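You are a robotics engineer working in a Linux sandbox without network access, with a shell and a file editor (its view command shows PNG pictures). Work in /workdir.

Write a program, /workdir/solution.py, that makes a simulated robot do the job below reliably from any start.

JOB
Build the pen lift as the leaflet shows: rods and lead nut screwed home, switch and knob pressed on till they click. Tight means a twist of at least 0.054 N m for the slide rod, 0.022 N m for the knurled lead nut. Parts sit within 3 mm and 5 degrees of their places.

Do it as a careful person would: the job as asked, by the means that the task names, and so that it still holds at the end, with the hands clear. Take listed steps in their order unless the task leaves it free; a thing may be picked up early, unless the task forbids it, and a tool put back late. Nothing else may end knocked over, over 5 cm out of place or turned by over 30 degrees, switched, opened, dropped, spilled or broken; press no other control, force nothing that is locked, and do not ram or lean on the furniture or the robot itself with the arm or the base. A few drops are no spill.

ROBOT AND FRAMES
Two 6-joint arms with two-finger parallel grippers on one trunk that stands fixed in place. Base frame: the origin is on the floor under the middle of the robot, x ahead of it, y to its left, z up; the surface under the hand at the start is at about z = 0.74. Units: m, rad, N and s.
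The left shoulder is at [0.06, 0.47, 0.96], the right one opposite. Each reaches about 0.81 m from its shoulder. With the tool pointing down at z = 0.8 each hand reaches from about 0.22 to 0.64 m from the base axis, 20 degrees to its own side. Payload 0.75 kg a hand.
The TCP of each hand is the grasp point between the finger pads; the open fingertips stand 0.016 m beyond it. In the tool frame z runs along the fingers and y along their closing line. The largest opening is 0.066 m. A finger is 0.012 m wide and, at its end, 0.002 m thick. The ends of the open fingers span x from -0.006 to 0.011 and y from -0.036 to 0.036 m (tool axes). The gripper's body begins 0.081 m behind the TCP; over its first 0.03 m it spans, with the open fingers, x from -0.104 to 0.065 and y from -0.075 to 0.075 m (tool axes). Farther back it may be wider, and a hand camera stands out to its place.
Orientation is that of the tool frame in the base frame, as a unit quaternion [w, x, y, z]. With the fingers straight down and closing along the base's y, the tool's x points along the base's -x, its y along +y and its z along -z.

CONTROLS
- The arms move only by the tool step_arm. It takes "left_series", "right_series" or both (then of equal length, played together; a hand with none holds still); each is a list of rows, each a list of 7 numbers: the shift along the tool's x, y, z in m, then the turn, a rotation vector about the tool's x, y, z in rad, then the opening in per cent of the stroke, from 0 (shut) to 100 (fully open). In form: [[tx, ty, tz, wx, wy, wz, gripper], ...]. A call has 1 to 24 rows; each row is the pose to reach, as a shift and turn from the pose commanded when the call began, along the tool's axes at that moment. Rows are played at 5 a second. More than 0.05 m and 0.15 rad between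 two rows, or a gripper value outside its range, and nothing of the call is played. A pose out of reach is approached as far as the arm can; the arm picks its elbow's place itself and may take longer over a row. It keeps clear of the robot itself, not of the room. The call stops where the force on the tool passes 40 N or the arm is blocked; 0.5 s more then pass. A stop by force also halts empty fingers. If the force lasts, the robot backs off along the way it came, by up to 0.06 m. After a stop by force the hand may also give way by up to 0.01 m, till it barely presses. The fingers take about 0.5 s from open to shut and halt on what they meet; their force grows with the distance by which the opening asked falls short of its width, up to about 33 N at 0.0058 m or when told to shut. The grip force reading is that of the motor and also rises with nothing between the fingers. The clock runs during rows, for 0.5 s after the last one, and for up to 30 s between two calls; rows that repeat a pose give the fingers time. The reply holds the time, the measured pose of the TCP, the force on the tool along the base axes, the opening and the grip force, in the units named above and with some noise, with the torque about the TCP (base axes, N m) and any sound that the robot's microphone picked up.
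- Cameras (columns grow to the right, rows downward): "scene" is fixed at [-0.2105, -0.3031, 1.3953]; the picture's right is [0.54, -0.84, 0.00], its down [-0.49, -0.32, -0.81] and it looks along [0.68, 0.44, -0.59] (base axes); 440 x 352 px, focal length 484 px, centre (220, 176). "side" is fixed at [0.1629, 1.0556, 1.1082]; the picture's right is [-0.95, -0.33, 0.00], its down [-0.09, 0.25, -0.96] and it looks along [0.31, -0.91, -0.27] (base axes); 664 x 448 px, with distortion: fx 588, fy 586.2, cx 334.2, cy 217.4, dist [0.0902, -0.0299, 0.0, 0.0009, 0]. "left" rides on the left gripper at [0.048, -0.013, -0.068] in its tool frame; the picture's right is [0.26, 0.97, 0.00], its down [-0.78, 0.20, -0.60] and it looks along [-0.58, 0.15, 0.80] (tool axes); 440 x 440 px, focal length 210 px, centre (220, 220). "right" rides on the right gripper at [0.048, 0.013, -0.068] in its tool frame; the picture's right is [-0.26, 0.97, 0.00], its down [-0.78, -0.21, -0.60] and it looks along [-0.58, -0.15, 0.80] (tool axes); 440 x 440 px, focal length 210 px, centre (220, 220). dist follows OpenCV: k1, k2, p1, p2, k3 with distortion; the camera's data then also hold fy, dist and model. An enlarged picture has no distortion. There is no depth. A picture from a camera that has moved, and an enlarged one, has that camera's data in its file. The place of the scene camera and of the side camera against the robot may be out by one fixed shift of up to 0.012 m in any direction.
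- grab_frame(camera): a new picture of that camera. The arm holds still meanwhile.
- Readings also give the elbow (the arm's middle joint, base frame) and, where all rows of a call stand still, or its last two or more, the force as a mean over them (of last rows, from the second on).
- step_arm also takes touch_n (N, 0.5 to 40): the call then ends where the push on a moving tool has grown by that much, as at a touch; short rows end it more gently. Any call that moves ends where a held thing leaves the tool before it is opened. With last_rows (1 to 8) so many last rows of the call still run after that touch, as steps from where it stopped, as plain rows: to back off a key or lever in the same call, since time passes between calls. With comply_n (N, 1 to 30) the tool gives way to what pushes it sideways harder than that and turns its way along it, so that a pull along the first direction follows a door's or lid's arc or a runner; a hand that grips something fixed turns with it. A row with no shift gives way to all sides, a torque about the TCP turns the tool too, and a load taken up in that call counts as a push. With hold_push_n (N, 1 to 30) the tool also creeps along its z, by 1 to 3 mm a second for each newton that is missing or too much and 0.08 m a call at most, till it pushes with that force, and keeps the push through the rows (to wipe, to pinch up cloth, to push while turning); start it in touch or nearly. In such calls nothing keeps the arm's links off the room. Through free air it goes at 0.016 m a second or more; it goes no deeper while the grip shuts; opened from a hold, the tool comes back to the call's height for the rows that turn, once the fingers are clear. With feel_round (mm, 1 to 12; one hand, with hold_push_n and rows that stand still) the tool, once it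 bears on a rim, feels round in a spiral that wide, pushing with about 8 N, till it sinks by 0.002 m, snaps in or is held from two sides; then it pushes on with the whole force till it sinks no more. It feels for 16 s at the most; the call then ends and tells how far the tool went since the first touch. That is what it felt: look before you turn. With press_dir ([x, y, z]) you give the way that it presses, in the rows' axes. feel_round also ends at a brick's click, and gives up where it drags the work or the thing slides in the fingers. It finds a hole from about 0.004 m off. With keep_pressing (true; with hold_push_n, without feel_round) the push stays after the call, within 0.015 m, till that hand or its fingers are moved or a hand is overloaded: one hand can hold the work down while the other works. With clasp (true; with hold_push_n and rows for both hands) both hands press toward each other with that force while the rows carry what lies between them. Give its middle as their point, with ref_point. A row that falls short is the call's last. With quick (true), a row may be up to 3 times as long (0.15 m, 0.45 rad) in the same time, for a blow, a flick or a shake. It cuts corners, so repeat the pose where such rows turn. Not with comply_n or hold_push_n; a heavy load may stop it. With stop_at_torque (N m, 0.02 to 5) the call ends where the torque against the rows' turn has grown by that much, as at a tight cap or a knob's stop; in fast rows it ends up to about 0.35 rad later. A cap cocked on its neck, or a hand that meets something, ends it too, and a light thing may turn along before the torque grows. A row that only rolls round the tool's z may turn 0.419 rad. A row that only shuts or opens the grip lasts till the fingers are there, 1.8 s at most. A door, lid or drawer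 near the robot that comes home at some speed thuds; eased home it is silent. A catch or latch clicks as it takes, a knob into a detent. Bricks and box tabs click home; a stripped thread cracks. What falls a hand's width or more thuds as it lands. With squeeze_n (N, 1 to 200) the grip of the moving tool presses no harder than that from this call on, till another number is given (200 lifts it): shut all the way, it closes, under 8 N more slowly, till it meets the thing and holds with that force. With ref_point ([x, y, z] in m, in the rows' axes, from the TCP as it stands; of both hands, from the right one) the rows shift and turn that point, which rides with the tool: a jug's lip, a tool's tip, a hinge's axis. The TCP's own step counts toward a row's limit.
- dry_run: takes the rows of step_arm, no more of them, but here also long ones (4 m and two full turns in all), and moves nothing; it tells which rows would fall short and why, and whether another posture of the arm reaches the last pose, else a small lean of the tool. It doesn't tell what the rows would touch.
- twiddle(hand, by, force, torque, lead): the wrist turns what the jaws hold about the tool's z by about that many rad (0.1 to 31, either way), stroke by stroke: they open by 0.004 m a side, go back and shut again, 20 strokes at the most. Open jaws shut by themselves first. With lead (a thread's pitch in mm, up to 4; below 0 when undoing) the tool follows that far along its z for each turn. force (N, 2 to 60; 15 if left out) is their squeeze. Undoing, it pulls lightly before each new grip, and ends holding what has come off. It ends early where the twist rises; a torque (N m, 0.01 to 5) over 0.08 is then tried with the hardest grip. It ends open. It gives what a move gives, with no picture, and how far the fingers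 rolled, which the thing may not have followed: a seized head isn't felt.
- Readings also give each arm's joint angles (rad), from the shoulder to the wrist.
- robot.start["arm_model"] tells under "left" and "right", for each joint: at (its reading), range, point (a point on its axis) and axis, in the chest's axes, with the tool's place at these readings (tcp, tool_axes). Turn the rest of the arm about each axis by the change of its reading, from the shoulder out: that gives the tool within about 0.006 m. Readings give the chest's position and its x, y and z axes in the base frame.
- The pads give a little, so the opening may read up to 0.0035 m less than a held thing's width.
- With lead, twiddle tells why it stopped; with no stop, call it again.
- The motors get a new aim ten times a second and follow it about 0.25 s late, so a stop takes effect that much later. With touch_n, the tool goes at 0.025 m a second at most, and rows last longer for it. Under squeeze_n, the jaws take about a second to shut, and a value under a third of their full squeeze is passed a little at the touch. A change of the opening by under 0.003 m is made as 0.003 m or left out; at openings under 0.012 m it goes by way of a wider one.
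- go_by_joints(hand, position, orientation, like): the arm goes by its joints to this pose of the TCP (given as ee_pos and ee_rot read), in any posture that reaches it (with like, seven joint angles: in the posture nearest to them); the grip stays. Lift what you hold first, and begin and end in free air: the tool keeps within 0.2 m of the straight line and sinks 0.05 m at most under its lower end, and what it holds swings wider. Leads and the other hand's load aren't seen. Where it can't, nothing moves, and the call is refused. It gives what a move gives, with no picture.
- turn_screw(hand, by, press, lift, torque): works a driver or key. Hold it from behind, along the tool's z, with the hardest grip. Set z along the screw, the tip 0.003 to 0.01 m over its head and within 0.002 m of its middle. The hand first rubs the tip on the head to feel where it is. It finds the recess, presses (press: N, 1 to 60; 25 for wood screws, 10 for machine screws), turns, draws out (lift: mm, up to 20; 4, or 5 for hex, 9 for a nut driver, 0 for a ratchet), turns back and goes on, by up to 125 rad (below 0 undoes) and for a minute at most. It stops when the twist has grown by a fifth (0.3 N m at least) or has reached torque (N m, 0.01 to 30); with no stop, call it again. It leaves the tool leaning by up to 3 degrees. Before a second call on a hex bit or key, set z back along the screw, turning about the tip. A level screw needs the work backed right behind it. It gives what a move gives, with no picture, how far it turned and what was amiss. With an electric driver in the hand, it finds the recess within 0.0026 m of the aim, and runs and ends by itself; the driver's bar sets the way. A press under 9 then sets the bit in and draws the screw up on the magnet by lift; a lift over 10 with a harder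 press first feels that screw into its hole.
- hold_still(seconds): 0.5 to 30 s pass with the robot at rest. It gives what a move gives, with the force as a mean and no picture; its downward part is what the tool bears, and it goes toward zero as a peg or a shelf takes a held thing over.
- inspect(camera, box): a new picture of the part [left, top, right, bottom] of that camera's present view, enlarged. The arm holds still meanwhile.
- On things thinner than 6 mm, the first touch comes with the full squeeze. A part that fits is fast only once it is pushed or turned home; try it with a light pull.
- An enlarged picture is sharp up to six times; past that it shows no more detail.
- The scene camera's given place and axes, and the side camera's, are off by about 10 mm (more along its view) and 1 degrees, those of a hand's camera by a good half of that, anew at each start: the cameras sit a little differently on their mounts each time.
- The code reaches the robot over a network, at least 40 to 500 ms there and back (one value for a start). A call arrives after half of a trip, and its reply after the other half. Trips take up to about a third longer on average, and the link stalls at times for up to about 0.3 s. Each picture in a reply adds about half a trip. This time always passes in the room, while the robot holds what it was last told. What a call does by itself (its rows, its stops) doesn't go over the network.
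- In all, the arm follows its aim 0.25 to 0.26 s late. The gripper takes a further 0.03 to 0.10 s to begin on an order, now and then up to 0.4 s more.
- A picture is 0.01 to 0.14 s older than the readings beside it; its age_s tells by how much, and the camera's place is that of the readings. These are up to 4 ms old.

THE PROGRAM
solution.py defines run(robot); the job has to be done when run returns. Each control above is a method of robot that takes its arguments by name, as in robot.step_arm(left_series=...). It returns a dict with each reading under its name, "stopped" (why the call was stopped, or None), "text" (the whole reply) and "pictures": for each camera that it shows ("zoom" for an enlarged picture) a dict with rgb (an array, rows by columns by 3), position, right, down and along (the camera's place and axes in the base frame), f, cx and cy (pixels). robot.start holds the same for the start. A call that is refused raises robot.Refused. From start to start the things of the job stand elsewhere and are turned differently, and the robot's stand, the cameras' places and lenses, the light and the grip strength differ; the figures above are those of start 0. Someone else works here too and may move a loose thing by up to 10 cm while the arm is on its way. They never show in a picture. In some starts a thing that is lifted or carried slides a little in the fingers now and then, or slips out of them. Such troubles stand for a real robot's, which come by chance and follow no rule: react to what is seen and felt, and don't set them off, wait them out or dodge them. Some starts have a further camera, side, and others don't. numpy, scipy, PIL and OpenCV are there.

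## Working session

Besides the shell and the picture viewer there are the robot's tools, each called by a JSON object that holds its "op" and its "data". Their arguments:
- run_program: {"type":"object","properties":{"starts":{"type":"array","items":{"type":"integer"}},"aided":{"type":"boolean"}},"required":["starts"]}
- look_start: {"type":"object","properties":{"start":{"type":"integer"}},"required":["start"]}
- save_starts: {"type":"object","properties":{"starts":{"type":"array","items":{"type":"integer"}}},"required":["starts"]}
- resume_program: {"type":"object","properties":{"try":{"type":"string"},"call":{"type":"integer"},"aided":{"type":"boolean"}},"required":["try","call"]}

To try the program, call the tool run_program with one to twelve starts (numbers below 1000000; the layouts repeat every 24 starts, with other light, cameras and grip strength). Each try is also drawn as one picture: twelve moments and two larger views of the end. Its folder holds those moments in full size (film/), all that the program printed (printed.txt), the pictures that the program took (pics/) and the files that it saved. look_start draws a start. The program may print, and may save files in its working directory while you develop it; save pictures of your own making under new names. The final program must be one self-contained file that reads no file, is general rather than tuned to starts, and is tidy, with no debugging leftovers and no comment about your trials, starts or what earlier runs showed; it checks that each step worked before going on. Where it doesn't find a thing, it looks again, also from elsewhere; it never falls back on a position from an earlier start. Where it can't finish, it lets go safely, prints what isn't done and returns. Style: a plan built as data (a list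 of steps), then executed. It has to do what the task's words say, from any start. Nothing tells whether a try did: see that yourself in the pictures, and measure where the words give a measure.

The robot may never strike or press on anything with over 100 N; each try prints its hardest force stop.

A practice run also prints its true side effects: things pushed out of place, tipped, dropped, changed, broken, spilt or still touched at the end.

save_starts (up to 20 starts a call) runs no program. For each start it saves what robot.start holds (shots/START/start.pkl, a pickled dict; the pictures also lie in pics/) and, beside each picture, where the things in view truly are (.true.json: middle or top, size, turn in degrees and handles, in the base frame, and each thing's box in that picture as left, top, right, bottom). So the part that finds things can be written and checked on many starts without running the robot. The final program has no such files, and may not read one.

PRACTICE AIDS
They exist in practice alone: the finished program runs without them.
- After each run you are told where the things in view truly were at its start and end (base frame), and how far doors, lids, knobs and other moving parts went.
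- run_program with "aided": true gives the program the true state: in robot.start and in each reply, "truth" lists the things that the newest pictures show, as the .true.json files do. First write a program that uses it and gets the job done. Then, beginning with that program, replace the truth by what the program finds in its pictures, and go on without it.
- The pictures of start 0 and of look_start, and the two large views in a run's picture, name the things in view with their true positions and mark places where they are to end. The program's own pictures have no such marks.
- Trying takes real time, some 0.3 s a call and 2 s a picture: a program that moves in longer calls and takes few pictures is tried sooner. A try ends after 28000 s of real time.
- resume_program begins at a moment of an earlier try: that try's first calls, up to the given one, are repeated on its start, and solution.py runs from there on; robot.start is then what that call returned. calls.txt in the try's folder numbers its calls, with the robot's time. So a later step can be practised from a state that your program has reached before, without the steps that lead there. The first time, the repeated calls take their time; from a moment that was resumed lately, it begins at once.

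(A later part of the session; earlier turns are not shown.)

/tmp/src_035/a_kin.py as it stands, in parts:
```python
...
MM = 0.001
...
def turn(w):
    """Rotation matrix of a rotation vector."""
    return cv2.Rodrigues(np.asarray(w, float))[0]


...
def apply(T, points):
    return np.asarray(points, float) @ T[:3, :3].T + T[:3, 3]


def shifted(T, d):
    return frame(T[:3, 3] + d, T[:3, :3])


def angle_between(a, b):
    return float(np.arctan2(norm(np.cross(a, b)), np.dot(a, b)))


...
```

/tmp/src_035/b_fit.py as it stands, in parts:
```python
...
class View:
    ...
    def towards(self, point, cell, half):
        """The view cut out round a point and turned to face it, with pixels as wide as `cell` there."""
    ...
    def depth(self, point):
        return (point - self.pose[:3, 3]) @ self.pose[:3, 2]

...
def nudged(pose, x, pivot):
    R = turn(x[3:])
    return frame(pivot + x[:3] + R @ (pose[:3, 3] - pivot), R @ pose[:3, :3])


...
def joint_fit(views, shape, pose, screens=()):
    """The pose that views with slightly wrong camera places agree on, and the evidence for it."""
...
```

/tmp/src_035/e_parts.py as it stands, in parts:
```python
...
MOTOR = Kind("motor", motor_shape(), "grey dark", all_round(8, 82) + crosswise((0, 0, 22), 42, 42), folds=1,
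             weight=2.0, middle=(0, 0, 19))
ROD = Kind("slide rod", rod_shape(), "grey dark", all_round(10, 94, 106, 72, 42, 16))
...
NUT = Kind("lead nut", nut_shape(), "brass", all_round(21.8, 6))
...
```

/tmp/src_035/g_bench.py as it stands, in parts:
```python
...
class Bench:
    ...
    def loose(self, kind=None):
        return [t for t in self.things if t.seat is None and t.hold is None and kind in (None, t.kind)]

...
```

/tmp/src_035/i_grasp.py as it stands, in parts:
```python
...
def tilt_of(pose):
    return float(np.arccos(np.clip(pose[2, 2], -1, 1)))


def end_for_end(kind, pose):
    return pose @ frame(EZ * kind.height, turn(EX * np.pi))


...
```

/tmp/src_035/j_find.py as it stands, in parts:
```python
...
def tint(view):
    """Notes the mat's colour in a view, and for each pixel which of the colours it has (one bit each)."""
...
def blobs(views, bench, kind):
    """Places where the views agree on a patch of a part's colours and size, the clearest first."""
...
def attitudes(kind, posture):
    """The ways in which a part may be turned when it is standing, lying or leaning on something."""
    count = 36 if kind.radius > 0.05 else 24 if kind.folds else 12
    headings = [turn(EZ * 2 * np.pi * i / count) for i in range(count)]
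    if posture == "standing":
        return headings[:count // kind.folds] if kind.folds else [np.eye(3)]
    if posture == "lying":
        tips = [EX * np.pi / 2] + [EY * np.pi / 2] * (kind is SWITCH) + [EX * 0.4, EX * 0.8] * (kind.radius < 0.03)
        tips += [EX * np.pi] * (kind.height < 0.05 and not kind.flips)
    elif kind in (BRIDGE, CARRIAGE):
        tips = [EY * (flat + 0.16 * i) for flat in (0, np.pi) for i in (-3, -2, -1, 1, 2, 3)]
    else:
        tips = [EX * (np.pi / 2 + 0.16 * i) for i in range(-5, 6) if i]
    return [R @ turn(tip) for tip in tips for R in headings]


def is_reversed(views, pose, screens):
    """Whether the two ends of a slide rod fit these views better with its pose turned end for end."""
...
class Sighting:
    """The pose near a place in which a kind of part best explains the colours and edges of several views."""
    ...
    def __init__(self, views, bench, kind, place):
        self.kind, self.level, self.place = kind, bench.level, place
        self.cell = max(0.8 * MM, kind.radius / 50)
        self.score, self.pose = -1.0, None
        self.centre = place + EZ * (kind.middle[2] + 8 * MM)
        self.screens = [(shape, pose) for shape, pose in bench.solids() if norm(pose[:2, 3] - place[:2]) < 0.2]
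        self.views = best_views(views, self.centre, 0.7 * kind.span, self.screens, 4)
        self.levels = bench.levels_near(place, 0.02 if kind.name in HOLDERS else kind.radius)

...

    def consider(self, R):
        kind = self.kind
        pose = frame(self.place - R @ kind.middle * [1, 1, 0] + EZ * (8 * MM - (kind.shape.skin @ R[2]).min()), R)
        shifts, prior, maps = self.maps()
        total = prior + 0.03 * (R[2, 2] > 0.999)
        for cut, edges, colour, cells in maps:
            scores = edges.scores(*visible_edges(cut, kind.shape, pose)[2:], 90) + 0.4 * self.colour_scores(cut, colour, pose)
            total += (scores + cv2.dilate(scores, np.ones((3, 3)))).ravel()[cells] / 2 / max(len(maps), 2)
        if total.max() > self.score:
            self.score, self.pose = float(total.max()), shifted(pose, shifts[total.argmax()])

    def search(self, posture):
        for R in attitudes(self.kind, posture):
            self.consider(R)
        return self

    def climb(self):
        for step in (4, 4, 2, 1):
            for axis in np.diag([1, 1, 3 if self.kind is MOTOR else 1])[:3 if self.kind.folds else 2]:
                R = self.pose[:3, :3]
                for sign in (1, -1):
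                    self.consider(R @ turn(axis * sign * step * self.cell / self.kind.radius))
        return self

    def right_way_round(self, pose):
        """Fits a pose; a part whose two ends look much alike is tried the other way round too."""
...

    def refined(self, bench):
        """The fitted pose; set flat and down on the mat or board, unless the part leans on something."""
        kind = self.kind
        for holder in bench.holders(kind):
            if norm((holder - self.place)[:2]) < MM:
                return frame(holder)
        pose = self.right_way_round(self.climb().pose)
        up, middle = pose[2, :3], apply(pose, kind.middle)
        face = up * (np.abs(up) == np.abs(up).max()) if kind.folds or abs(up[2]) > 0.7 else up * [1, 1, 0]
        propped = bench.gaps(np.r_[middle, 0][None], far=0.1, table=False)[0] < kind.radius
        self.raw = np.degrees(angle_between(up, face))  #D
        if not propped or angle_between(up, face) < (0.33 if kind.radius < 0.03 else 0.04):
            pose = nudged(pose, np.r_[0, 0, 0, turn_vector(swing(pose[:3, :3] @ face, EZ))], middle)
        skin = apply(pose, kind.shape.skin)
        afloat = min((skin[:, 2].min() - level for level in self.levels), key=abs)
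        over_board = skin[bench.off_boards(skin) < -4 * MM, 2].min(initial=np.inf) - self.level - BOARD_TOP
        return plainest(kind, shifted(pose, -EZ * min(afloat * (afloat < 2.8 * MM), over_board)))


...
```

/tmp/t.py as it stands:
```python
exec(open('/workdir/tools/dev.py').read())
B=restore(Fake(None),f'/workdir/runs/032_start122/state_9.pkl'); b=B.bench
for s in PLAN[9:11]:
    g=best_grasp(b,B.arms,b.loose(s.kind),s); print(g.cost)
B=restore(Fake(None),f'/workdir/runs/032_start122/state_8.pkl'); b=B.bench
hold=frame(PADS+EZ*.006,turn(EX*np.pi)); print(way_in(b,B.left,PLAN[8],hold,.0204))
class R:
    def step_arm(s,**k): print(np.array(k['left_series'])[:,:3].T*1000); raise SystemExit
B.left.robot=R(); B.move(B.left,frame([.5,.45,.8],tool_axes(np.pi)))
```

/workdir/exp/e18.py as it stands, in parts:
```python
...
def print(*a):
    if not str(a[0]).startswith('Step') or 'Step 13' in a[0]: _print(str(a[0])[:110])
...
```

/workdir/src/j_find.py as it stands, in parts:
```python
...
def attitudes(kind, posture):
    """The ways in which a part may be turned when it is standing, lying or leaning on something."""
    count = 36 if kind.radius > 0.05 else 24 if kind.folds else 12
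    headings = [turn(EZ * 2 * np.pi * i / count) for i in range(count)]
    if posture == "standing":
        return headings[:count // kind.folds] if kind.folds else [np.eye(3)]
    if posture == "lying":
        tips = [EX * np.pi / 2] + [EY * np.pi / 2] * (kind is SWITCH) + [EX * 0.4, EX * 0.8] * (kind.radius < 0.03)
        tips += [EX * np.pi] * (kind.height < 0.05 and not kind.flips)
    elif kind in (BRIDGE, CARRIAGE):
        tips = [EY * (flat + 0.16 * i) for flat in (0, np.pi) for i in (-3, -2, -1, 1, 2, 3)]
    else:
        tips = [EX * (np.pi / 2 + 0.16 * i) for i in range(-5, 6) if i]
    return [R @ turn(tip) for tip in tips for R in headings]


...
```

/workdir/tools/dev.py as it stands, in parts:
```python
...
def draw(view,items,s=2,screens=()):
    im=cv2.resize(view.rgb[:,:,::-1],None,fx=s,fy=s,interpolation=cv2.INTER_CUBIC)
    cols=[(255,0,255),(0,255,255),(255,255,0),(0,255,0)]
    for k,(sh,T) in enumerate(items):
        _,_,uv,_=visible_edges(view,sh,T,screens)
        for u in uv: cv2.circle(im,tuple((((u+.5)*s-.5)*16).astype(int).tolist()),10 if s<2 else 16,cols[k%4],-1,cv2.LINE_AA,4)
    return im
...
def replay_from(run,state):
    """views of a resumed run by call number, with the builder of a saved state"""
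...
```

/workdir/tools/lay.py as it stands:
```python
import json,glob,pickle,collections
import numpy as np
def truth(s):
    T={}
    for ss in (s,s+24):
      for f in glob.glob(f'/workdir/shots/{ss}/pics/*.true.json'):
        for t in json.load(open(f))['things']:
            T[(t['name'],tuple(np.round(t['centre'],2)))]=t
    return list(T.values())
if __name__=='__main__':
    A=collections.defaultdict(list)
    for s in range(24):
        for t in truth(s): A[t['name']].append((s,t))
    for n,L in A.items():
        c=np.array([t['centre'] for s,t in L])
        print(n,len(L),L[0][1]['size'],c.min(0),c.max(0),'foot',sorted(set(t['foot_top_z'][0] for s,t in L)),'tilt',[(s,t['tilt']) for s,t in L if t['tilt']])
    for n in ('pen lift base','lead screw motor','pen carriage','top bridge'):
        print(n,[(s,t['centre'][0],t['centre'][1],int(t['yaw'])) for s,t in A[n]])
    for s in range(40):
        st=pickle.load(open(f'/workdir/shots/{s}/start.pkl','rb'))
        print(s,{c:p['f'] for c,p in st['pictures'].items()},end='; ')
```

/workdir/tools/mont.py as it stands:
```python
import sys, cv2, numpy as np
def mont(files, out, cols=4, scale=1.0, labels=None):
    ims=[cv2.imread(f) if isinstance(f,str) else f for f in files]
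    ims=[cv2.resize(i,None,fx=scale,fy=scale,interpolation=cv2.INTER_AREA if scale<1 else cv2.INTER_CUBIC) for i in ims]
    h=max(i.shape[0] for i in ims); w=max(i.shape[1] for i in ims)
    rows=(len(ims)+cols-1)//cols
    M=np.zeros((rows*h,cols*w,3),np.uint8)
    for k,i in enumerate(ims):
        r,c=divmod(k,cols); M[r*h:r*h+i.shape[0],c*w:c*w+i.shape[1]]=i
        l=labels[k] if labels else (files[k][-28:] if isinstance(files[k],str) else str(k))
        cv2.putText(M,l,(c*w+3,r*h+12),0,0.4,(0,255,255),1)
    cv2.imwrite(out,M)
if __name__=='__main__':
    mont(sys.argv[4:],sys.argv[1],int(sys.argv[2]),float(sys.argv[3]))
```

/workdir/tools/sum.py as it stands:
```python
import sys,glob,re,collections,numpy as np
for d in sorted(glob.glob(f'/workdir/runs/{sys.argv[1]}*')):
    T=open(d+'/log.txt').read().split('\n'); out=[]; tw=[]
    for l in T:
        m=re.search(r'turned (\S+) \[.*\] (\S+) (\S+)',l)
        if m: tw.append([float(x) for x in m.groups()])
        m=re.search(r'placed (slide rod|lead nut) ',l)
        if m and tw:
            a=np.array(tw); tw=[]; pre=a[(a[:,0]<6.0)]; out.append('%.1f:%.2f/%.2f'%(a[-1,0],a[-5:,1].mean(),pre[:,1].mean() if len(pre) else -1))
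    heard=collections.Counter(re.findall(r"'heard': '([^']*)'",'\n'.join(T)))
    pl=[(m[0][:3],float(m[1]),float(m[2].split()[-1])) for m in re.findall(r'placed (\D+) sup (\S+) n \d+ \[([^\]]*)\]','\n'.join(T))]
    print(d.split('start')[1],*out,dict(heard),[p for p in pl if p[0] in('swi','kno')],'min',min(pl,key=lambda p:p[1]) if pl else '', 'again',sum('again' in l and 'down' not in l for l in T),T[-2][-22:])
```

```bash
cd /workdir && python3 tools/sum.py 035; grep -n "lead nut" runs/035_start132/log.txt | cut -c1-200 | head -20; cat tools/lg.sh; sed -n 1,40p tools/dev.py; cat tools/dbg.py
```

```text
130 6.4:0.11/0.03 6.4:0.13/0.05 6.5:0.09/0.07 {'snap': 2} [('swi', 0.8, 0.0), ('kno', 0.66, 0.6)] min ('lea', 0.6, 0.8) again 0 6s END cpu 159 mem 318
131 6.4:0.10/0.02 6.4:0.09/0.03 6.6:0.08/0.03 {'snap': 2} [('swi', 0.8, 0.2), ('kno', 0.66, 0.5)] min ('lea', 0.6, 1.0) again 0 2s END cpu 143 mem 324
132 6.4:0.10/0.04 6.4:0.11/0.03 {} [] min ('lin', 0.68, -0.9) again 0 3s END cpu 135 mem 318
133 6.4:0.10/0.05 6.6:0.08/0.04 6.5:0.09/0.04 {'snap': 2} [('swi', 0.78, 0.2), ('kno', 0.64, 0.4)] min ('lea', 0.54, 1.1) again 0 2s END cpu 156 mem 324
134 6.4:0.11/0.01 6.4:0.11/0.02 6.5:0.12/0.04 {'snap': 2} [('swi', 0.8, -0.3), ('kno', 0.68, 0.5)] min ('lea', 0.58, 2.0) again 0 3s END cpu 158 mem 324
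135 6.4:0.12/0.04 6.4:0.12/0.00 6.4:0.13/0.03 {'snap': 2} [('swi', 0.77, 0.1), ('kno', 0.65, 0.1)] min ('lea', 0.62, 1.4) again 0 6s END cpu 141 mem 320
136 6.4:0.09/0.04 6.7:0.08/0.05 6.5:0.10/0.04 {'snap': 2} [('swi', 0.8, 0.1), ('kno', 0.68, 0.3)] min ('red', 0.57, -0.8) again 0 4s END cpu 150 mem 324
137 6.4:0.11/0.04 6.4:0.09/0.02 6.4:0.11/0.05 {'snap': 2} [('swi', 0.78, 0.0), ('kno', 0.69, 0.6)] min ('red', 0.54, -1.2) again 0 2s END cpu 144 mem 320
138 6.4:0.10/0.03 6.6:0.09/0.01 6.5:0.12/0.05 {'snap': 2} [('swi', 0.81, -0.0), ('kno', 0.68, 0.5)] min ('lea', 0.65, 1.0) again 0 8s END cpu 162 mem 324
139 6.4:0.08/0.02 6.4:0.10/0.04 6.4:0.14/0.04 {'snap': 2} [('swi', 0.81, 0.4), ('kno', 0.66, 0.3)] min ('lea', 0.61, 1.3) again 0 5s END cpu 161 mem 324
5:59 78s found motor 1.04; carriage 1.27; bridge 1.22; pen 0.78; slide rod 0.78; slide rod 0.59; bumper 1.26; knob 1.23; bumper 1.22; stop sleeve 1.18; weight 1.16; stop sleeve 1.08; switch 1.06; red 
6:118 168s found motor 0.99; carriage 1.27; bridge 1.21; pen 0.90; slide rod 0.78; slide rod 0.72; bumper 1.24; knob 1.24; bumper 1.22; weight 1.18; stop sleeve 1.15; switch 1.11; stop sleeve 1.08; re
182:510 938s == pick lead nut right cost 2.73 lean 138.32 tilt 157.54
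183:514 954s hover lead nut sup 0.28 n 123 [ 1.1 -0.5  0.2] [ 1.8  0.6 -1.7]
184:514 954s Traceback (most recent call last): | line 2387, in attempt | line 2469, in fit_part | line 2161, in pick | <run_path>.Trouble: the lead nut is not where it was
185:533 986s found lead nut 0.95;
186:540 1003s found lead nut 0.95;
187:540 1003s == pick lead nut right cost 1.66 lean 142.59 tilt 160.10
188:542 1017s hover lead nut sup 0.32 n 124 [ 1.7 -1.5 -0.1] [ 0.7 -1.8  0.5]
190:547 1024s held lead nut sup 0.26 n 89 [ 0.7 -0.   1.2] [ 0.7 -3.   0.1]
191:548 1024s held lead nut sup 0.36 n 94 [0.3 0.  3.8] [ 1.8 37.7  0.6]
192:548 1024s Traceback (most recent call last): | line 2387, in attempt | line 2480, in fit_part | line 2301, in put_down | <run_path>.Trouble: there is no place to set the lead nut down
193:550 1027s Traceback (most recent call last): | line 2387, in attempt | line 2480, in fit_part | line 2301, in put_down | <run_path>.Trouble: there is no place to set the lead nut down
194:551 1027s Traceback (most recent call last): | line 2387, in attempt | line 2480, in fit_part | line 2301, in put_down | <run_path>.Trouble: there is no place to set the lead nut down
195:552 1027s Traceback (most recent call last): | line 2385, in attempt | line 2369, in recover | line 2301, in put_down | <run_path>.Trouble: there is no place to set the lead nut down
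196:553 1027s Traceback (most recent call last): | line 2387, in attempt | line 2480, in fit_part | line 2301, in put_down | <run_path>.Trouble: there is no place to set the lead nut down
197:554 1027s Traceback (most recent call last): | line 2387, in attempt | line 2480, in fit_part | line 2301, in put_down | <run_path>.Trouble: there is no place to set the lead nut down
198:555 1027s Traceback (most recent call last): | line 2385, in attempt | line 2369, in recover | line 2301, in put_down | <run_path>.Trouble: there is no place to set the lead nut down
199:556 1027s Traceback (most recent call last): | line 2387, in attempt | line 2480, in fit_part | line 2301, in put_down | <run_path>.Trouble: there is no place to set the lead nut down
200:557 1027s Traceback (most recent call last): | line 2387, in attempt | line 2480, in fit_part | line 2301, in put_down | <run_path>.Trouble: there is no place to set the lead nut down
#!/bin/bash
# lg.sh RUN lo hi [grep]
awk -v a=$2 -v b=$3 '$1>=a && $1<=b' /workdir/runs/$1*/log.txt | sed 's/  */ /g; s/\[ /[/g; s/ \]/]/g; s/Traceback (most recent call last)://; s/| line [0-9]*, in//g; s/<run_path>.//; s/ [0-9]*s / /; s/-0\.\([] ]\)/0\1/g; s/\([0-9]\)\.\([] ]\)/\1\2/g' | grep -E "${4:-.}" | cut -c1-${W:-190}
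import sys,pickle,glob,json,os
sys.path.insert(0,'/workdir/tools')
for _f in sorted(glob.glob('/workdir/src/*.py')): exec(compile(open(_f).read(),_f,'exec'))
from mont import mont
exec(open("/workdir/exp/rec.py").read())
np.set_printoptions(precision=2,suppress=True,linewidth=200)
def campose(p):
    U,_,V=np.linalg.svd(np.array([p['right'],p['down'],p['along']]).T); return frame(p['position'],U@V)
def pic(r): return list(r['pictures'].values())[0]
def draw(view,items,s=2,screens=()):
    im=cv2.resize(view.rgb[:,:,::-1],None,fx=s,fy=s,interpolation=cv2.INTER_CUBIC)
    cols=[(255,0,255),(0,255,255),(255,255,0),(0,255,0)]
    for k,(sh,T) in enumerate(items):
        _,_,uv,_=visible_edges(view,sh,T,screens)
        for u in uv: cv2.circle(im,tuple((((u+.5)*s-.5)*16).astype(int).tolist()),10 if s<2 else 16,cols[k%4],-1,cv2.LINE_AA,4)
    return im
def ortho(view,T,x0,x1,y0,y1,z,res):
    X,Y=np.meshgrid(np.arange(x0,x1,res),np.arange(y1,y0,-res))
    uv=view.project(apply(T,np.stack([X,Y,0*X+z],-1)*MM)).astype(np.float32)
    im=cv2.remap(view.rgb[:,:,::-1].copy(),uv,None,cv2.INTER_CUBIC)
    g=10 if res>0.1 else 2
    if res>0.4: g=20
    for x in range(int(np.ceil(x0/g))*g,x1,g):
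        for y in range(int(np.ceil(y0/g))*g,y1,g):
            cv2.circle(im,(int((x-x0)/res),int((y1-y)/res)),2 if x%(5*g)==0 and y%(5*g)==0 else 1,(0,0,255) if x==0 or y==0 else (255,255,0),-1)
    return im
def calls(run):
    f=open(glob.glob(f'/workdir/runs/{run}*/calls.pkl')[0] if not os.path.exists(f'/workdir/runs/{run}/calls.pkl') else f'/workdir/runs/{run}/calls.pkl','rb'); L=[]
    while True:
        try: L.append(pickle.load(f))
        except Exception: return L
def unjpg(p):
    return dict(p,rgb=cv2.imdecode(p['rgb'],1)[:,:,::-1]) if np.ndim(p['rgb'])<3 else p
def readpose(r,h):
    q=r[h+'_ee_rot']; return frame(r[h+'_ee_pos'],Rotation.from_quat([*q[1:],q[0]]).as_matrix())
from plot import plot,grid
NOM=dict(left=np.array([13,1,6,-47,-11,-5])*1e-3,right=np.array([-6,1.4,4.5,22,-3,15])*1e-3)
class Fake:
    def __init__(s,st): s.start=st
def replay(run,nominal=False,upto=None):
# dbg.py RUN cols scale [lo hi | pattern...]
import sys,glob,os
sys.path.insert(0,'/workdir/tools'); from mont import mont
if os.path.exists('/workdir/view/m.png'): os.remove('/workdir/view/m.png')
F=sorted(glob.glob(f'/workdir/runs/{sys.argv[1]}/dbg/*.jpg') or glob.glob(f'/workdir/runs/{sys.argv[1]}*/dbg/*.jpg')); A=sys.argv[4:]
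num=lambda f:int(os.path.basename(f)[:4])
def ok(f,a):
    if ':' in a: lo,hi=map(int,a.split(':')); return lo<=num(f)<=hi
    return num(f)==int(a) if a.isdigit() else a in os.path.basename(f)
if A: F=[f for f in F if any(ok(f,a) for a in A)]
F=F[:60]
import cv2
def sq(f):
    im=cv2.imread(f); h,w=im.shape[:2]; m=min(h,w); return cv2.resize(im[(h-m)//2:(h+m)//2,(w-m)//2:(w+m)//2],(440,440))
mont([sq(f) for f in F],'/workdir/view/m.png',int(sys.argv[2]),float(sys.argv[3]),[f.split('start')[1].split('/')[0]+' '+os.path.basename(f)[:-4] for f in F])
```

```bash
cd /workdir && python3 tools/dbg.py 035_start132 3 0.8 510:550; sed -n 40,100p tools/dev.py; cat tools/at.py; W=250 tools/lg.sh 035_start132 540 549
```

```text
def replay(run,nominal=False,upto=None):
    """arms and hand views (with .index, .tag) of a recorded run"""
    L=calls(run)[:upto]; A={h:Arm(Fake(L[0][3]),h) for h in ('left','right')}; V=[]
    if nominal:
        for h in A: A[h].offsets=NOM[h].copy()
    for i,(n,t,kw,r) in enumerate(L):
        if n in('grab_frame','inspect'):
            if kw['camera'] in A: v=A[kw['camera']].view_of(unjpg(pic(r))); v.index,v.tag=i,t; V.append(v)
        else:
            for a in A.values(): a.take(r)
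    return A,V,L
from lay import truth
def surveyed(s):
    C=pickle.load(open('/workdir/view/cal.pkl','rb'))[s]; A,V,L=replay(f'013_start{s}' if s<12 else f'015_start{s}')
    for a,o,m in zip(A.values(),C[0],C[2]): a.offsets,a.mount=o,m
    for v in V: v.pose=v.arm.pose_at(v.q)@v.arm.mount
    return A,V,C[1]
def tinted(s):
    A,V,P=surveyed(s)
    for a in A.values(): a.mat=mat_hue([v for v in V if v.arm is a])
    return A,[tint(v) for v in V],P
def replay_from(run,state):
    """views of a resumed run by call number, with the builder of a saved state"""
    B=restore(Fake(None),f'/workdir/runs/{state}.pkl'); A={a.hand:a for a in B.arms}; V={}
    for i,(n,t,kw,r) in enumerate(calls(run)):
        if n in('grab_frame','inspect'):
            if kw['camera'] in A: V[i]=A[kw['camera']].view_of(unjpg(pic(r))); V[i].width=A[kw['camera']].width
        elif 'left_ee_pos' in r:
            for a in A.values(): a.take(r)
    return B,V
exec(open("/workdir/exp/aid.py").read())
def benched(s):
    A,V,P=tinted(s); b=Bench(); b.level=P[0][2,3]
    b.fixtures=[(holder_board_shape(),P[0]),(peg_board_shape(),P[1]),(leaflet_shape(),pickle.load(open('/workdir/view/leaflet.pkl','rb'))[s])]
    b.bare=votes(V[::2],[patches(v,'mat') for v in V[::2]],table_grid(.005,b.level))>.6
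    return A,V,b
def found(s,b):
    b.things=[Thing(KINDS[n],T) for n,T in pickle.load(open(f'/workdir/view/found{s}.pkl','rb'))]; b.base=b.things[0]; return b.things
# at.py scale (RUN x,y,z lo:hi n)...
exec(open('/workdir/tools/dev.py').read())
ims=[];lab=[];A=sys.argv[2:];C={}
for run,p,rng,n in zip(*[iter(A)]*4):
    if run not in C: C[run]=replay_from(run,run+'/state_s')[1]
    lo,hi=map(int,rng.split(':')); p=np.array(eval(p)); W=[v for i,v in C[run].items() if lo<=i<=hi]
    for v in best_views(W,p,0.06,[],int(n)):
        c=v.towards(p,0.5*MM,220); ims.append(cv2.resize(c.rgb[:,:,::-1],(440,440))); lab.append(run[9:]+' '+rng)
mont(ims,'/workdir/view/m.png',min(len(ims),int(3.7/float(sys.argv[1]))),float(sys.argv[1]),lab)
540 found lead nut 0.95;
540 == pick lead nut right cost 1.66 lean 142.59 tilt 160.10
542 hover lead nut sup 0.32 n 124 [1.7 -1.5 -0.1] [0.7 -1.8 0.5]
545 gripped [-0.1 -0.1 -0.1] 22.10 28.10
547 held lead nut sup 0.26 n 89 [0.7 0 1.2] [0.7 -3 0.1]
548 held lead nut sup 0.36 n 94 [0.3 0 3.8] [1.8 37.7 0.6]
548   attempt  fit_part  put_down | Trouble: there is no place to set the lead nut down
```

View /workdir/view/m.png

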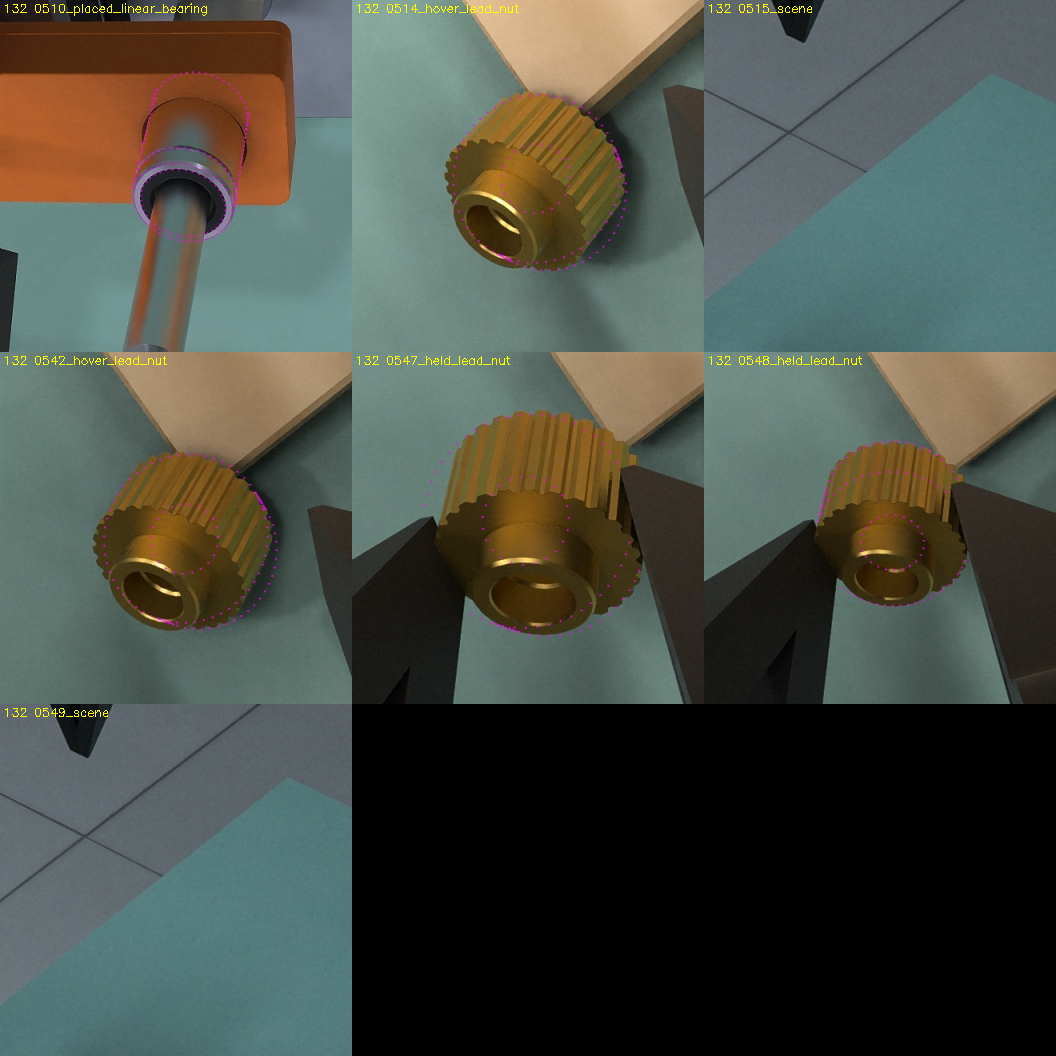

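```bash
cd /workdir && cat > /tmp/t1.py <<'E'
exec(open('/workdir/tools/dev.py').read())
run='035_start132'
B,V=replay_from(run,run+'/state_8'); b=B.bench
nut=b.loose(NUT)[0]; print(nut.pose, nut.score)
b.things.remove(nut)
for lo,hi in ((0,118),(515,540)):
    W=[tint(v) for i,v in V.items() if lo<=i<=hi]
    for p in blobs(W,b,NUT)[:1]:
        s=Sighting(W,b,NUT,p)
        for post in ('standing','lying'):
            s.search(post); print(post,s.score,np.degrees(tilt_of(s.pose)))
        s.climb(); print(s.score,np.degrees(tilt_of(s.pose)),apply(s.pose,NUT.middle)/MM)
        pose,ev=joint_fit(s.views,NUT.shape,s.pose,s.screens)
        over = nudged(pose, np.r_[0, 0, 0, pose[:3, 1] * np.pi], apply(pose, NUT.middle))
        over,rv=joint_fit(s.views,NUT.shape,over,s.screens)
        print(ev,rv,np.degrees(tilt_of(pose)),np.degrees(tilt_of(over)))
        ims=[]
        for T in (pose,over):
            for v in s.views:
                c=v.towards(apply(T,NUT.middle),0.18*MM,110); ims.append(draw(c,[(NUT.shape,T)],2))
        print([round(v.f*MM/v.depth(p),1) for v in s.views])
mont(ims,'/workdir/view/m.png',len(s.views),0.6)
E
python3 /tmp/t1.py
```

```text
[[-0.91 -0.15 -0.38  0.29]
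 [-0.14  0.99 -0.06 -0.08]
 [ 0.38 -0.   -0.92  0.76]
 [ 0.    0.    0.    1.  ]] (0.9573394060134888, 3, np.float64(22.456739565312187), (54, 34, np.float64(-0.9)))
standing 0.8834556329250336 0.0
lying 0.9235778450965881 180.0
0.9555657207965851 157.51380167546822 [285.  -81.6 747.9]
56.58656422546336 33.296332596545895 157.6706856104667 22.14935662421038
[np.float64(4.2), np.float64(4.0), np.float64(4.2)]
standing 0.8615626233816147 0.0
lying 0.915453240275383 180.0
0.9486745595932007 166.86665410965557 [286.6  -81.6  747.42]
66.06416904501027 46.05019650816253 162.3470565288438 16.518822018054856
[np.float64(4.2), np.float64(4.1), np.float64(4.3), np.float64(1.7)]
```

View /workdir/view/m.png

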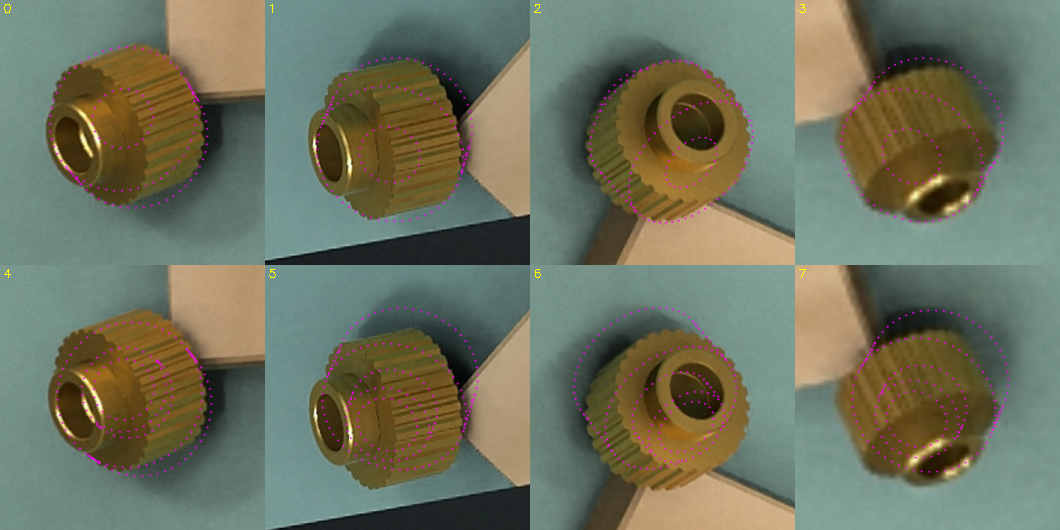

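```bash
cd /workdir && cat > /tmp/t1.py <<'E'
exec(open('/workdir/tools/dev.py').read())
run='035_start132'
B,V=replay_from(run,run+'/state_8'); b=B.bench
nut=b.loose(NUT)[0]
b.things.remove(nut)
for lo,hi in ((0,118),(515,540)):
    W=[tint(v) for i,v in V.items() if lo<=i<=hi]
    p=blobs(W,b,NUT)[0]; print(p)
    s=Sighting(W,b,NUT,p); out=[]
    t=time.time()
    for R in attitudes(NUT,'lying'):
        s.score=-1; s.consider(R); out.append((s.score,s.pose))
    print(time.time()-t)
    out.sort(key=lambda o:-o[0]); seen=[]
    for sc,T in out:
        if any(angle_between(T[:3,2],z)<.1 for z in seen): continue
        seen.append(T[:3,2])
        if len(seen)>7: break
        t=time.time(); s.score,s.pose=sc,T; s.climb(); t1=time.time()
        P,ev=joint_fit(s.views,NUT.shape,s.pose,s.screens)
        print('%.2f'%sc,T[:3,2],'-> %.2f'%s.score,s.pose[:3,2],apply(s.pose,NUT.middle)/MM,'%.0f'%ev,P[:3,2],apply(P,NUT.middle)/MM,'%.2f %.2f'%(t1-t,time.time()-t1))
E
python3 /tmp/t1.py; cat tools/t_find.py; cat tools/par.sh
```

```text
[ 0.29 -0.08  0.74]
0.27275896072387695
0.92 [-0. -0. -1.] -> 0.96 [-0.38 -0.06 -0.92] [285.  -81.6 747.9] 57 [-0.38 -0.06 -0.93] [285.84 -81.11 748.04] 0.09 0.07
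0.92 [-0.62 -0.36  0.7 ] -> 0.97 [-0.48 -0.39  0.79] [285.8  -81.6  752.15] 240 [-0.46 -0.34  0.82] [285.55 -81.41 752.8 ] 0.09 0.08
0.91 [-0.34 -0.19  0.92] -> 0.96 [-0.49 -0.39  0.78] [285.8 -81.6 752.2] 241 [-0.46 -0.34  0.82] [285.54 -81.42 752.8 ] 0.09 0.08
0.89 [-0.19 -0.34  0.92] -> 0.96 [-0.43 -0.38  0.82] [285.8  -81.6  751.82] 242 [-0.46 -0.34  0.82] [285.56 -81.42 752.85] 0.09 0.08
0.87 [-0.5   0.87  0.  ] -> 0.89 [-0.65  0.76 -0.09] [285.  -79.2 749.3] 49 [-0.63  0.76 -0.13] [285.21 -78.78 749.61] 0.09 0.07
0.85 [-0.39  0.    0.92] -> 0.97 [-0.48 -0.4   0.78] [285.8  -81.6  752.18] 239 [-0.46 -0.34  0.82] [285.56 -81.39 752.77] 0.09 0.08
0.85 [ 0.39 -0.    0.92] -> 0.86 [ 0.3  -0.    0.95] [287.4  -80.8  751.09] 50 [0.34 0.06 0.94] [287.64 -80.84 752.85] 0.09 0.08
[ 0.29 -0.08  0.74]
0.4275782108306885
0.92 [ 0.  0. -1.] -> 0.95 [-0.13 -0.18 -0.97] [286.6  -81.6  747.42] 66 [-0.25 -0.18 -0.95] [286.27 -81.07 748.04] 0.12 0.09
0.91 [-0.62 -0.36  0.7 ] -> 0.97 [-0.48 -0.39  0.79] [285.8  -81.6  752.15] 331 [-0.46 -0.34  0.82] [285.63 -81.1  752.93] 0.13 0.10
0.90 [-0.34 -0.19  0.92] -> 0.97 [-0.43 -0.35  0.83] [285.8  -81.6  751.82] 330 [-0.46 -0.34  0.82] [285.63 -81.09 752.93] 0.12 0.10
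0.88 [-0.19 -0.34  0.92] -> 0.97 [-0.48 -0.39  0.78] [285.8  -81.6  752.09] 329 [-0.46 -0.34  0.82] [285.65 -81.11 752.98] 0.12 0.10
0.85 [-0.5   0.87  0.  ] -> 0.89 [-0.65  0.75 -0.13] [285.8  -78.4  749.37] 85 [-0.68  0.72 -0.15] [285.33 -78.21 749.39] 0.12 0.09
0.84 [-0.19  0.34  0.92] -> 0.87 [ 0.01 -0.01  1.  ] [285.8  -79.2  748.32] 13 [-0.07 -0.12  0.99] [286.39 -79.01 748.82] 0.12 0.10
0.84 [-0.39  0.    0.92] -> 0.97 [-0.48 -0.36  0.8 ] [285.8  -81.6  752.11] 326 [-0.46 -0.34  0.82] [285.63 -81.08 752.9 ] 0.12 0.10
exec(open('/workdir/tools/dev.py').read()); cv2.setNumThreads(1)
for s in map(int,sys.argv[1:]):
    A,V,b=benched(s); T=truth(s); t0=time.time(); D=find_parts(V,b); out=[]; t0=time.time()-t0
    for th in b.things:
        k=th.kind; c=apply(th.pose,k.shape.bounds.mean(0)); cand=[t for t in T if NAMES[t['name']] is k]; tilt=np.degrees(tilt_of(th.pose))
        foot=(apply(th.pose,k.shape.skin)[:,2].min()-b.level)/MM; txt='%s %.2f/%d r%d %s t%d z%.0f'%(k.name,*th.score,tilt,foot)
        if cand:
            t=min(cand,key=lambda t:norm(c[:2]-t['centre'][:2])); d=norm(c[:2]-t['centre'][:2])/MM
            if d<15: T.remove(t)
            if d>15 or abs(tilt-t['tilt'])>3 or abs(foot-(t['foot_top_z'][0]-.74)/MM)>2.5 or th.score[0]<(.65 if k.name in HOLDERS else .85): out.append(txt+' [d%d t%d z%.0f]'%(d,t['tilt'],(t['foot_top_z'][0]-.74)/MM))
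        elif tilt>1 or th.score[0]<.85 or k not in (SWITCH,KNOB): out.append(txt+str(c[:2]))
    miss=[k.name+str([x.middle[:2].round(2).tolist() for x in D if x.kind is k][:2]) for g in SEARCH_ORDER for k in g if b.lacks(k)]
    print(s,'%ds %dMB'%(t0,resource.getrusage(0).ru_maxrss/1e3),' | '.join(out),'MISS' if miss else '',*miss,*[(t['name'],t['centre'][:2],t['tilt']) for t in T],flush=True)
    pickle.dump([(t.kind.name,t.pose) for t in b.things],open(f'view/found{s}.pkl','wb'))
#!/bin/bash
export OMP_NUM_THREADS=1 OPENBLAS_NUM_THREADS=1; cd /workdir; t=$1; shift; L=("$@"); [ $# = 0 ] && L=($(seq 0 23)); n=$(( (${#L[@]}+1)/2 ))
python3 tools/$t.py ${L[@]:0:$n} > /tmp/f1 2>&1 &
python3 tools/$t.py ${L[@]:$n} > /tmp/f2 2>&1; wait; cat /tmp/f1 /tmp/f2
```

```bash
cd /workdir && cat tools/ed.py && (time tools/par.sh t_find) > /tmp/before.txt 2>&1; cut -c1-260 /tmp/before.txt
```

```text
def sub(p,*pairs):
    p=p if '/' in p else '/workdir/src/'+p; s=open(p).read()
    for a,b in zip(pairs[::2],pairs[1::2]):
        if isinstance(a,tuple): i=s.index(a[0]); j=s.index(a[1],i) if a[1] else len(s); s=s[:i]+b+s[j:]
        else:
            assert a in s,(p,a); s=s.replace(a,b)
    open(p,'w').write(s)
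0 41s 177MB  MISS motor[[0.67, 0.55], [0.52, 0.49]] ('lead screw motor', [0.67, 0.546], 0)
1 24s 225MB slide rod 0.59/3 r0  t0 z9 [d0 t0 z9] | red bearing 1.01/4 r1  t0 z9 [d2 t0 z14] 
2 29s 227MB slide rod 0.56/2 r0  t0 z9 [d1 t0 z9] MISS linear bearing[[0.7, -0.22]] ('linear bearing', [0.698, -0.215], 0)
3 22s 230MB slide rod 0.61/3 r0  t0 z9 [d4 t0 z9] | red bearing 1.14/3 r2  t0 z9 [d3 t0 z14] 
4 20s 230MB motor 0.98/3 r0  t0 z0 [d15 t0 z0] | knob 1.06/3 r35 (344, 243, np.float64(0.8)) t35 z-0[ 0.54 -0.14]  ('lead screw motor', [0.465, 0.615], 0)
5 32s 234MB bridge 1.23/3 r1 (513, 403, np.float64(1.0)) t0 z19 [d4 t2 z16] MISS bumper[[0.36, 0.49], [0.34, 0.5]] ('rubber bumper', [0.462, -0.109], 0)
6 26s 234MB motor 0.96/4 r0  t0 z4 [d0 t0 z0] | bridge 1.12/4 r2 (579, 436, np.float64(1.0)) t0 z19 [d0 t3 z16] | slide rod 0.62/2 r0  t0 z9 [d1 t0 z9] | bumper 0.93/3 r5  t90 z9 [d6 t0 z9] 
7 24s 234MB red bearing 1.12/3 r3  t0 z9 [d3 t0 z14] 
8 23s 234MB  
9 20s 236MB  
10 27s 236MB weight 1.05/3 r40  t40 z-0 [d2 t39 z-3] | linear bearing 0.83/3 r4  t90 z-0 [d4 t90 z-2] 
11 30s 236MB red bearing 1.03/4 r6  t0 z9 [d0 t0 z14] 
12 27s 184MB slide rod 0.62/2 r0  t0 z9 [d8 t0 z9] | linear bearing 0.97/3 r4  t0 z14 [d4 t0 z9] | lead nut 0.92/4 r36 (320, 212, np.float64(0.8)) t36 z-0 [d4 t35 z-3] | linear bearing 0.89/2 r2  t90 z-0 [d8 t90 z-4] 
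13 25s 231MB slide rod 0.61/3 r0  t0 z9 [d6 t0 z9] 
14 25s 238MB bridge 1.21/2 r7 (321, 246, np.float64(1.0)) t7 z9 [d0 t4 z9] | linear bearing 0.81/3 r0  t0 z0 [d1 t0 z0] 
15 23s 241MB slide rod 0.60/4 r0  t0 z9 [d2 t0 z9] 
16 22s 241MB red bearing 1.03/4 r7  t0 z9 [d1 t0 z14] 
17 25s 242MB bridge 1.23/4 r9 (671, 536, np.float64(1.0)) t9 z9 [d0 t5 z9] 
18 29s 242MB bumper 1.03/4 r39  t39 z-0 [d4 t36 z-2] | switch 0.84/3 r35 (208, 169, np.float64(0.8)) t35 z0[ 0.5  -0.19] | linear bearing 0.82/3 r2  t0 z0 [d4 t0 z0] 
19 25s 242MB  
20 25s 242MB  
21 26s 245MB slide rod 0.62/4 r0  t0 z9 [d2 t0 z9] | linear bearing 0.84/2 r9  t0 z0 [d3 t0 z0] 
22 25s 245MB  
23 22s 245MB knob 1.06/3 r35 (157, 148, np.float64(0.8)) t35 z-0[0.57 0.05] 

real	5m46.185s
user	11m1.704s
sys	0m7.703s
```

```bash
cd /workdir && cat > /tmp/e.py <<'E'
import sys; sys.path.insert(0,'/workdir/tools'); from ed import sub
sub('j_find.py',
'''    return [R @ turn(tip) for tip in tips for R in headings]
''','''    turns = [R @ turn(tip) for tip in tips for R in headings]
    return turns if kind.folds else list({tuple(np.round(R[:, 2], 2)): R for R in turns}.values())
''',
'''        self.score, self.pose = -1.0, None
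''','''        self.score, self.pose, self.candidates = -1.0, None, []
''',
'''    def consider(self, R):
''','''    def candidate(self, R):
        """The best score for the part turned like this, and the pose that has it."""
''',
('        if total.max() > self.score:','    def refined(self'),
'''        return float(total.max()), shifted(pose, shifts[total.argmax()])

    def improved(self, best):
        for step in (4, 4, 2, 1):
            for axis in np.diag([1, 1, 3 if self.kind is MOTOR else 1])[:3 if self.kind.folds else 2]:
                turns = [best[1][:3, :3] @ turn(axis * sign * step * self.cell / self.kind.radius) for sign in (1, -1)]
                best = max(best, *map(self.candidate, turns), key=lambda candidate: candidate[0])
        return best

    def search(self, posture):
        self.candidates += map(self.candidate, attitudes(self.kind, posture))
        self.candidates.sort(key=lambda candidate: -candidate[0])
        self.score, self.pose = self.candidates[0]
        return self

    def climb(self):
        self.score, self.pose = self.candidates[0] = self.improved(self.candidates[0])
        return self

    def best_pose(self):
        """Of the likeliest poses, the one that the fine edges bear out best."""
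        kind, poses = self.kind, [self.climb().pose]
        if kind.radius < 0.03:
            poses += [self.improved(rival)[1] for rival in self.candidates[1:6] if rival[0] > self.score - 0.15]
        if kind.height < 0.02 and not kind.flips:
            poses.append(nudged(self.pose, np.r_[0, 0, 0, self.pose[:3, 1] * np.pi], apply(self.pose, kind.middle)))
        fits = [joint_fit(self.views, kind.shape, pose, self.screens) for pose in poses]
        self.flip = [(round(e), round(np.degrees(tilt_of(p)))) for p, e in fits]  #D
        pose, _ = max(fits, key=lambda fit: fit[1] * (1 + 0.075 * fit[0][2, 2]))
        return end_for_end(kind, pose) if kind is ROD and is_reversed(self.views, pose, self.screens) else pose

''',
'pose = self.right_way_round(self.climb().pose)','pose = self.best_pose()')
E
python3 /tmp/e.py; (time tools/par.sh t_find) > /tmp/after.txt 2>&1; cut -c1-420 /tmp/after.txt | sed 's/slide rod 0[^|]*|\?//'
```

```text
0 52s 178MB  MISS motor[[0.67, 0.55], [0.52, 0.49]] ('lead screw motor', [0.67, 0.546], 0)
1 31s 224MB  red bearing 1.01/4 r1 [(346, 2), (355, 2), (358, 1), (346, 2), (358, 1), (347, 2)] t0 z9 [d2 t0 z14] 
2 39s 227MB 
3 28s 227MB 
4 27s 229MB motor 0.98/3 r0 [(441, 0)] t0 z0 [d15 t0 z0] | knob 1.06/3 r35 [(344, 35), (340, 35), (345, 35), (254, 24), (344, 35), (162, 159), (243, 141)] t35 z-0[ 0.54 -0.14]  ('lead screw motor', [0.465, 0.615], 0)
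5 38s 231MB bridge 1.23/3 r1 [(513, 1), (403, 179)] t0 z19 [d4 t2 z16] MISS bumper[[0.36, 0.49], [0.34, 0.5]] ('rubber bumper', [0.462, -0.109], 0)
6 30s 231MB motor 0.96/4 r0 [(515, 1)] t0 z4 [d0 t0 z0] | bridge 1.12/4 r2 [(579, 2), (437, 176)] t0 z19 [d0 t3 z16] |  bumper 0.93/3 r5 [(34, 96)] t90 z9 [d6 t0 z9] 
7 26s 232MB red bearing 1.12/3 r2 [(252, 3), (249, 2), (253, 3), (253, 3), (250, 4), (251, 2)] t0 z9 [d3 t0 z14] 
8 24s 232MB  
9 23s 232MB  
10 31s 237MB weight 1.05/3 r41 [(231, 40), (111, 5), (235, 41), (112, 4), (236, 41), (109, 9)] t41 z-0 [d2 t39 z-3] | linear bearing 0.83/3 r4 [(224, 95), (224, 85)] t90 z-0 [d4 t90 z-2] 
11 40s 237MB red bearing 1.03/4 r6 [(278, 6), (277, 6), (276, 6), (279, 6), (278, 5), (277, 6)] t0 z9 [d0 t0 z14] 
12 33s 183MB  lead nut 0.92/4 r36 [(319, 36), (202, 148), (189, 7), (316, 37), (318, 36), (214, 22), (209, 132)] t36 z-0 [d4 t35 z-3] | linear bearing 0.89/2 r2 [(151, 92), (149, 88)] t90 z-0 [d8 t90 z-4] 
13 35s 230MB 
14 33s 236MB bridge 1.21/2 r7 [(321, 7), (246, 173)] t7 z9 [d0 t4 z9] | linear bearing 0.81/3 r1 [(203, 1), (211, 1), (203, 4), (207, 1)] t0 z0 [d2 t0 z0] 
15 28s 238MB 
16 27s 238MB red bearing 1.03/4 r7 [(305, 7), (304, 8), (304, 8), (306, 8), (304, 7), (303, 8)] t0 z9 [d1 t0 z14] 
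17 30s 244MB bridge 1.23/4 r9 [(671, 9), (537, 171)] t9 z9 [d0 t5 z9] 
18 38s 244MB bumper 1.03/4 r39 [(242, 39), (242, 39), (243, 39), (150, 13), (243, 39), (242, 39)] t39 z-0 [d4 t36 z-2] | switch 0.84/3 r35 [(208, 36), (208, 36), (210, 35), (172, 144), (208, 36), (171, 144), (170, 145)] t35 z0[ 0.5  -0.19] | linear bearing 0.82/3 r2 [(127, 3), (130, 2), (142, 2), (120, 17), (137, 9), (137, 2)] t0 z0 [d3 t0 z0] 
19 28s 244MB  
20 26s 244MB  
21 29s 244MB  linear bearing 0.84/2 r9 [(182, 9)] t0 z0 [d3 t0 z0] 
22 32s 244MB  
23 31s 244MB knob 1.06/3 r24 [(157, 35), (276, 24), (146, 19), (146, 19), (147, 21), (278, 24), (146, 145)] t24 z-0[0.57 0.05] 

real	6m58.182s
user	13m24.998s
sys	0m8.224s
```

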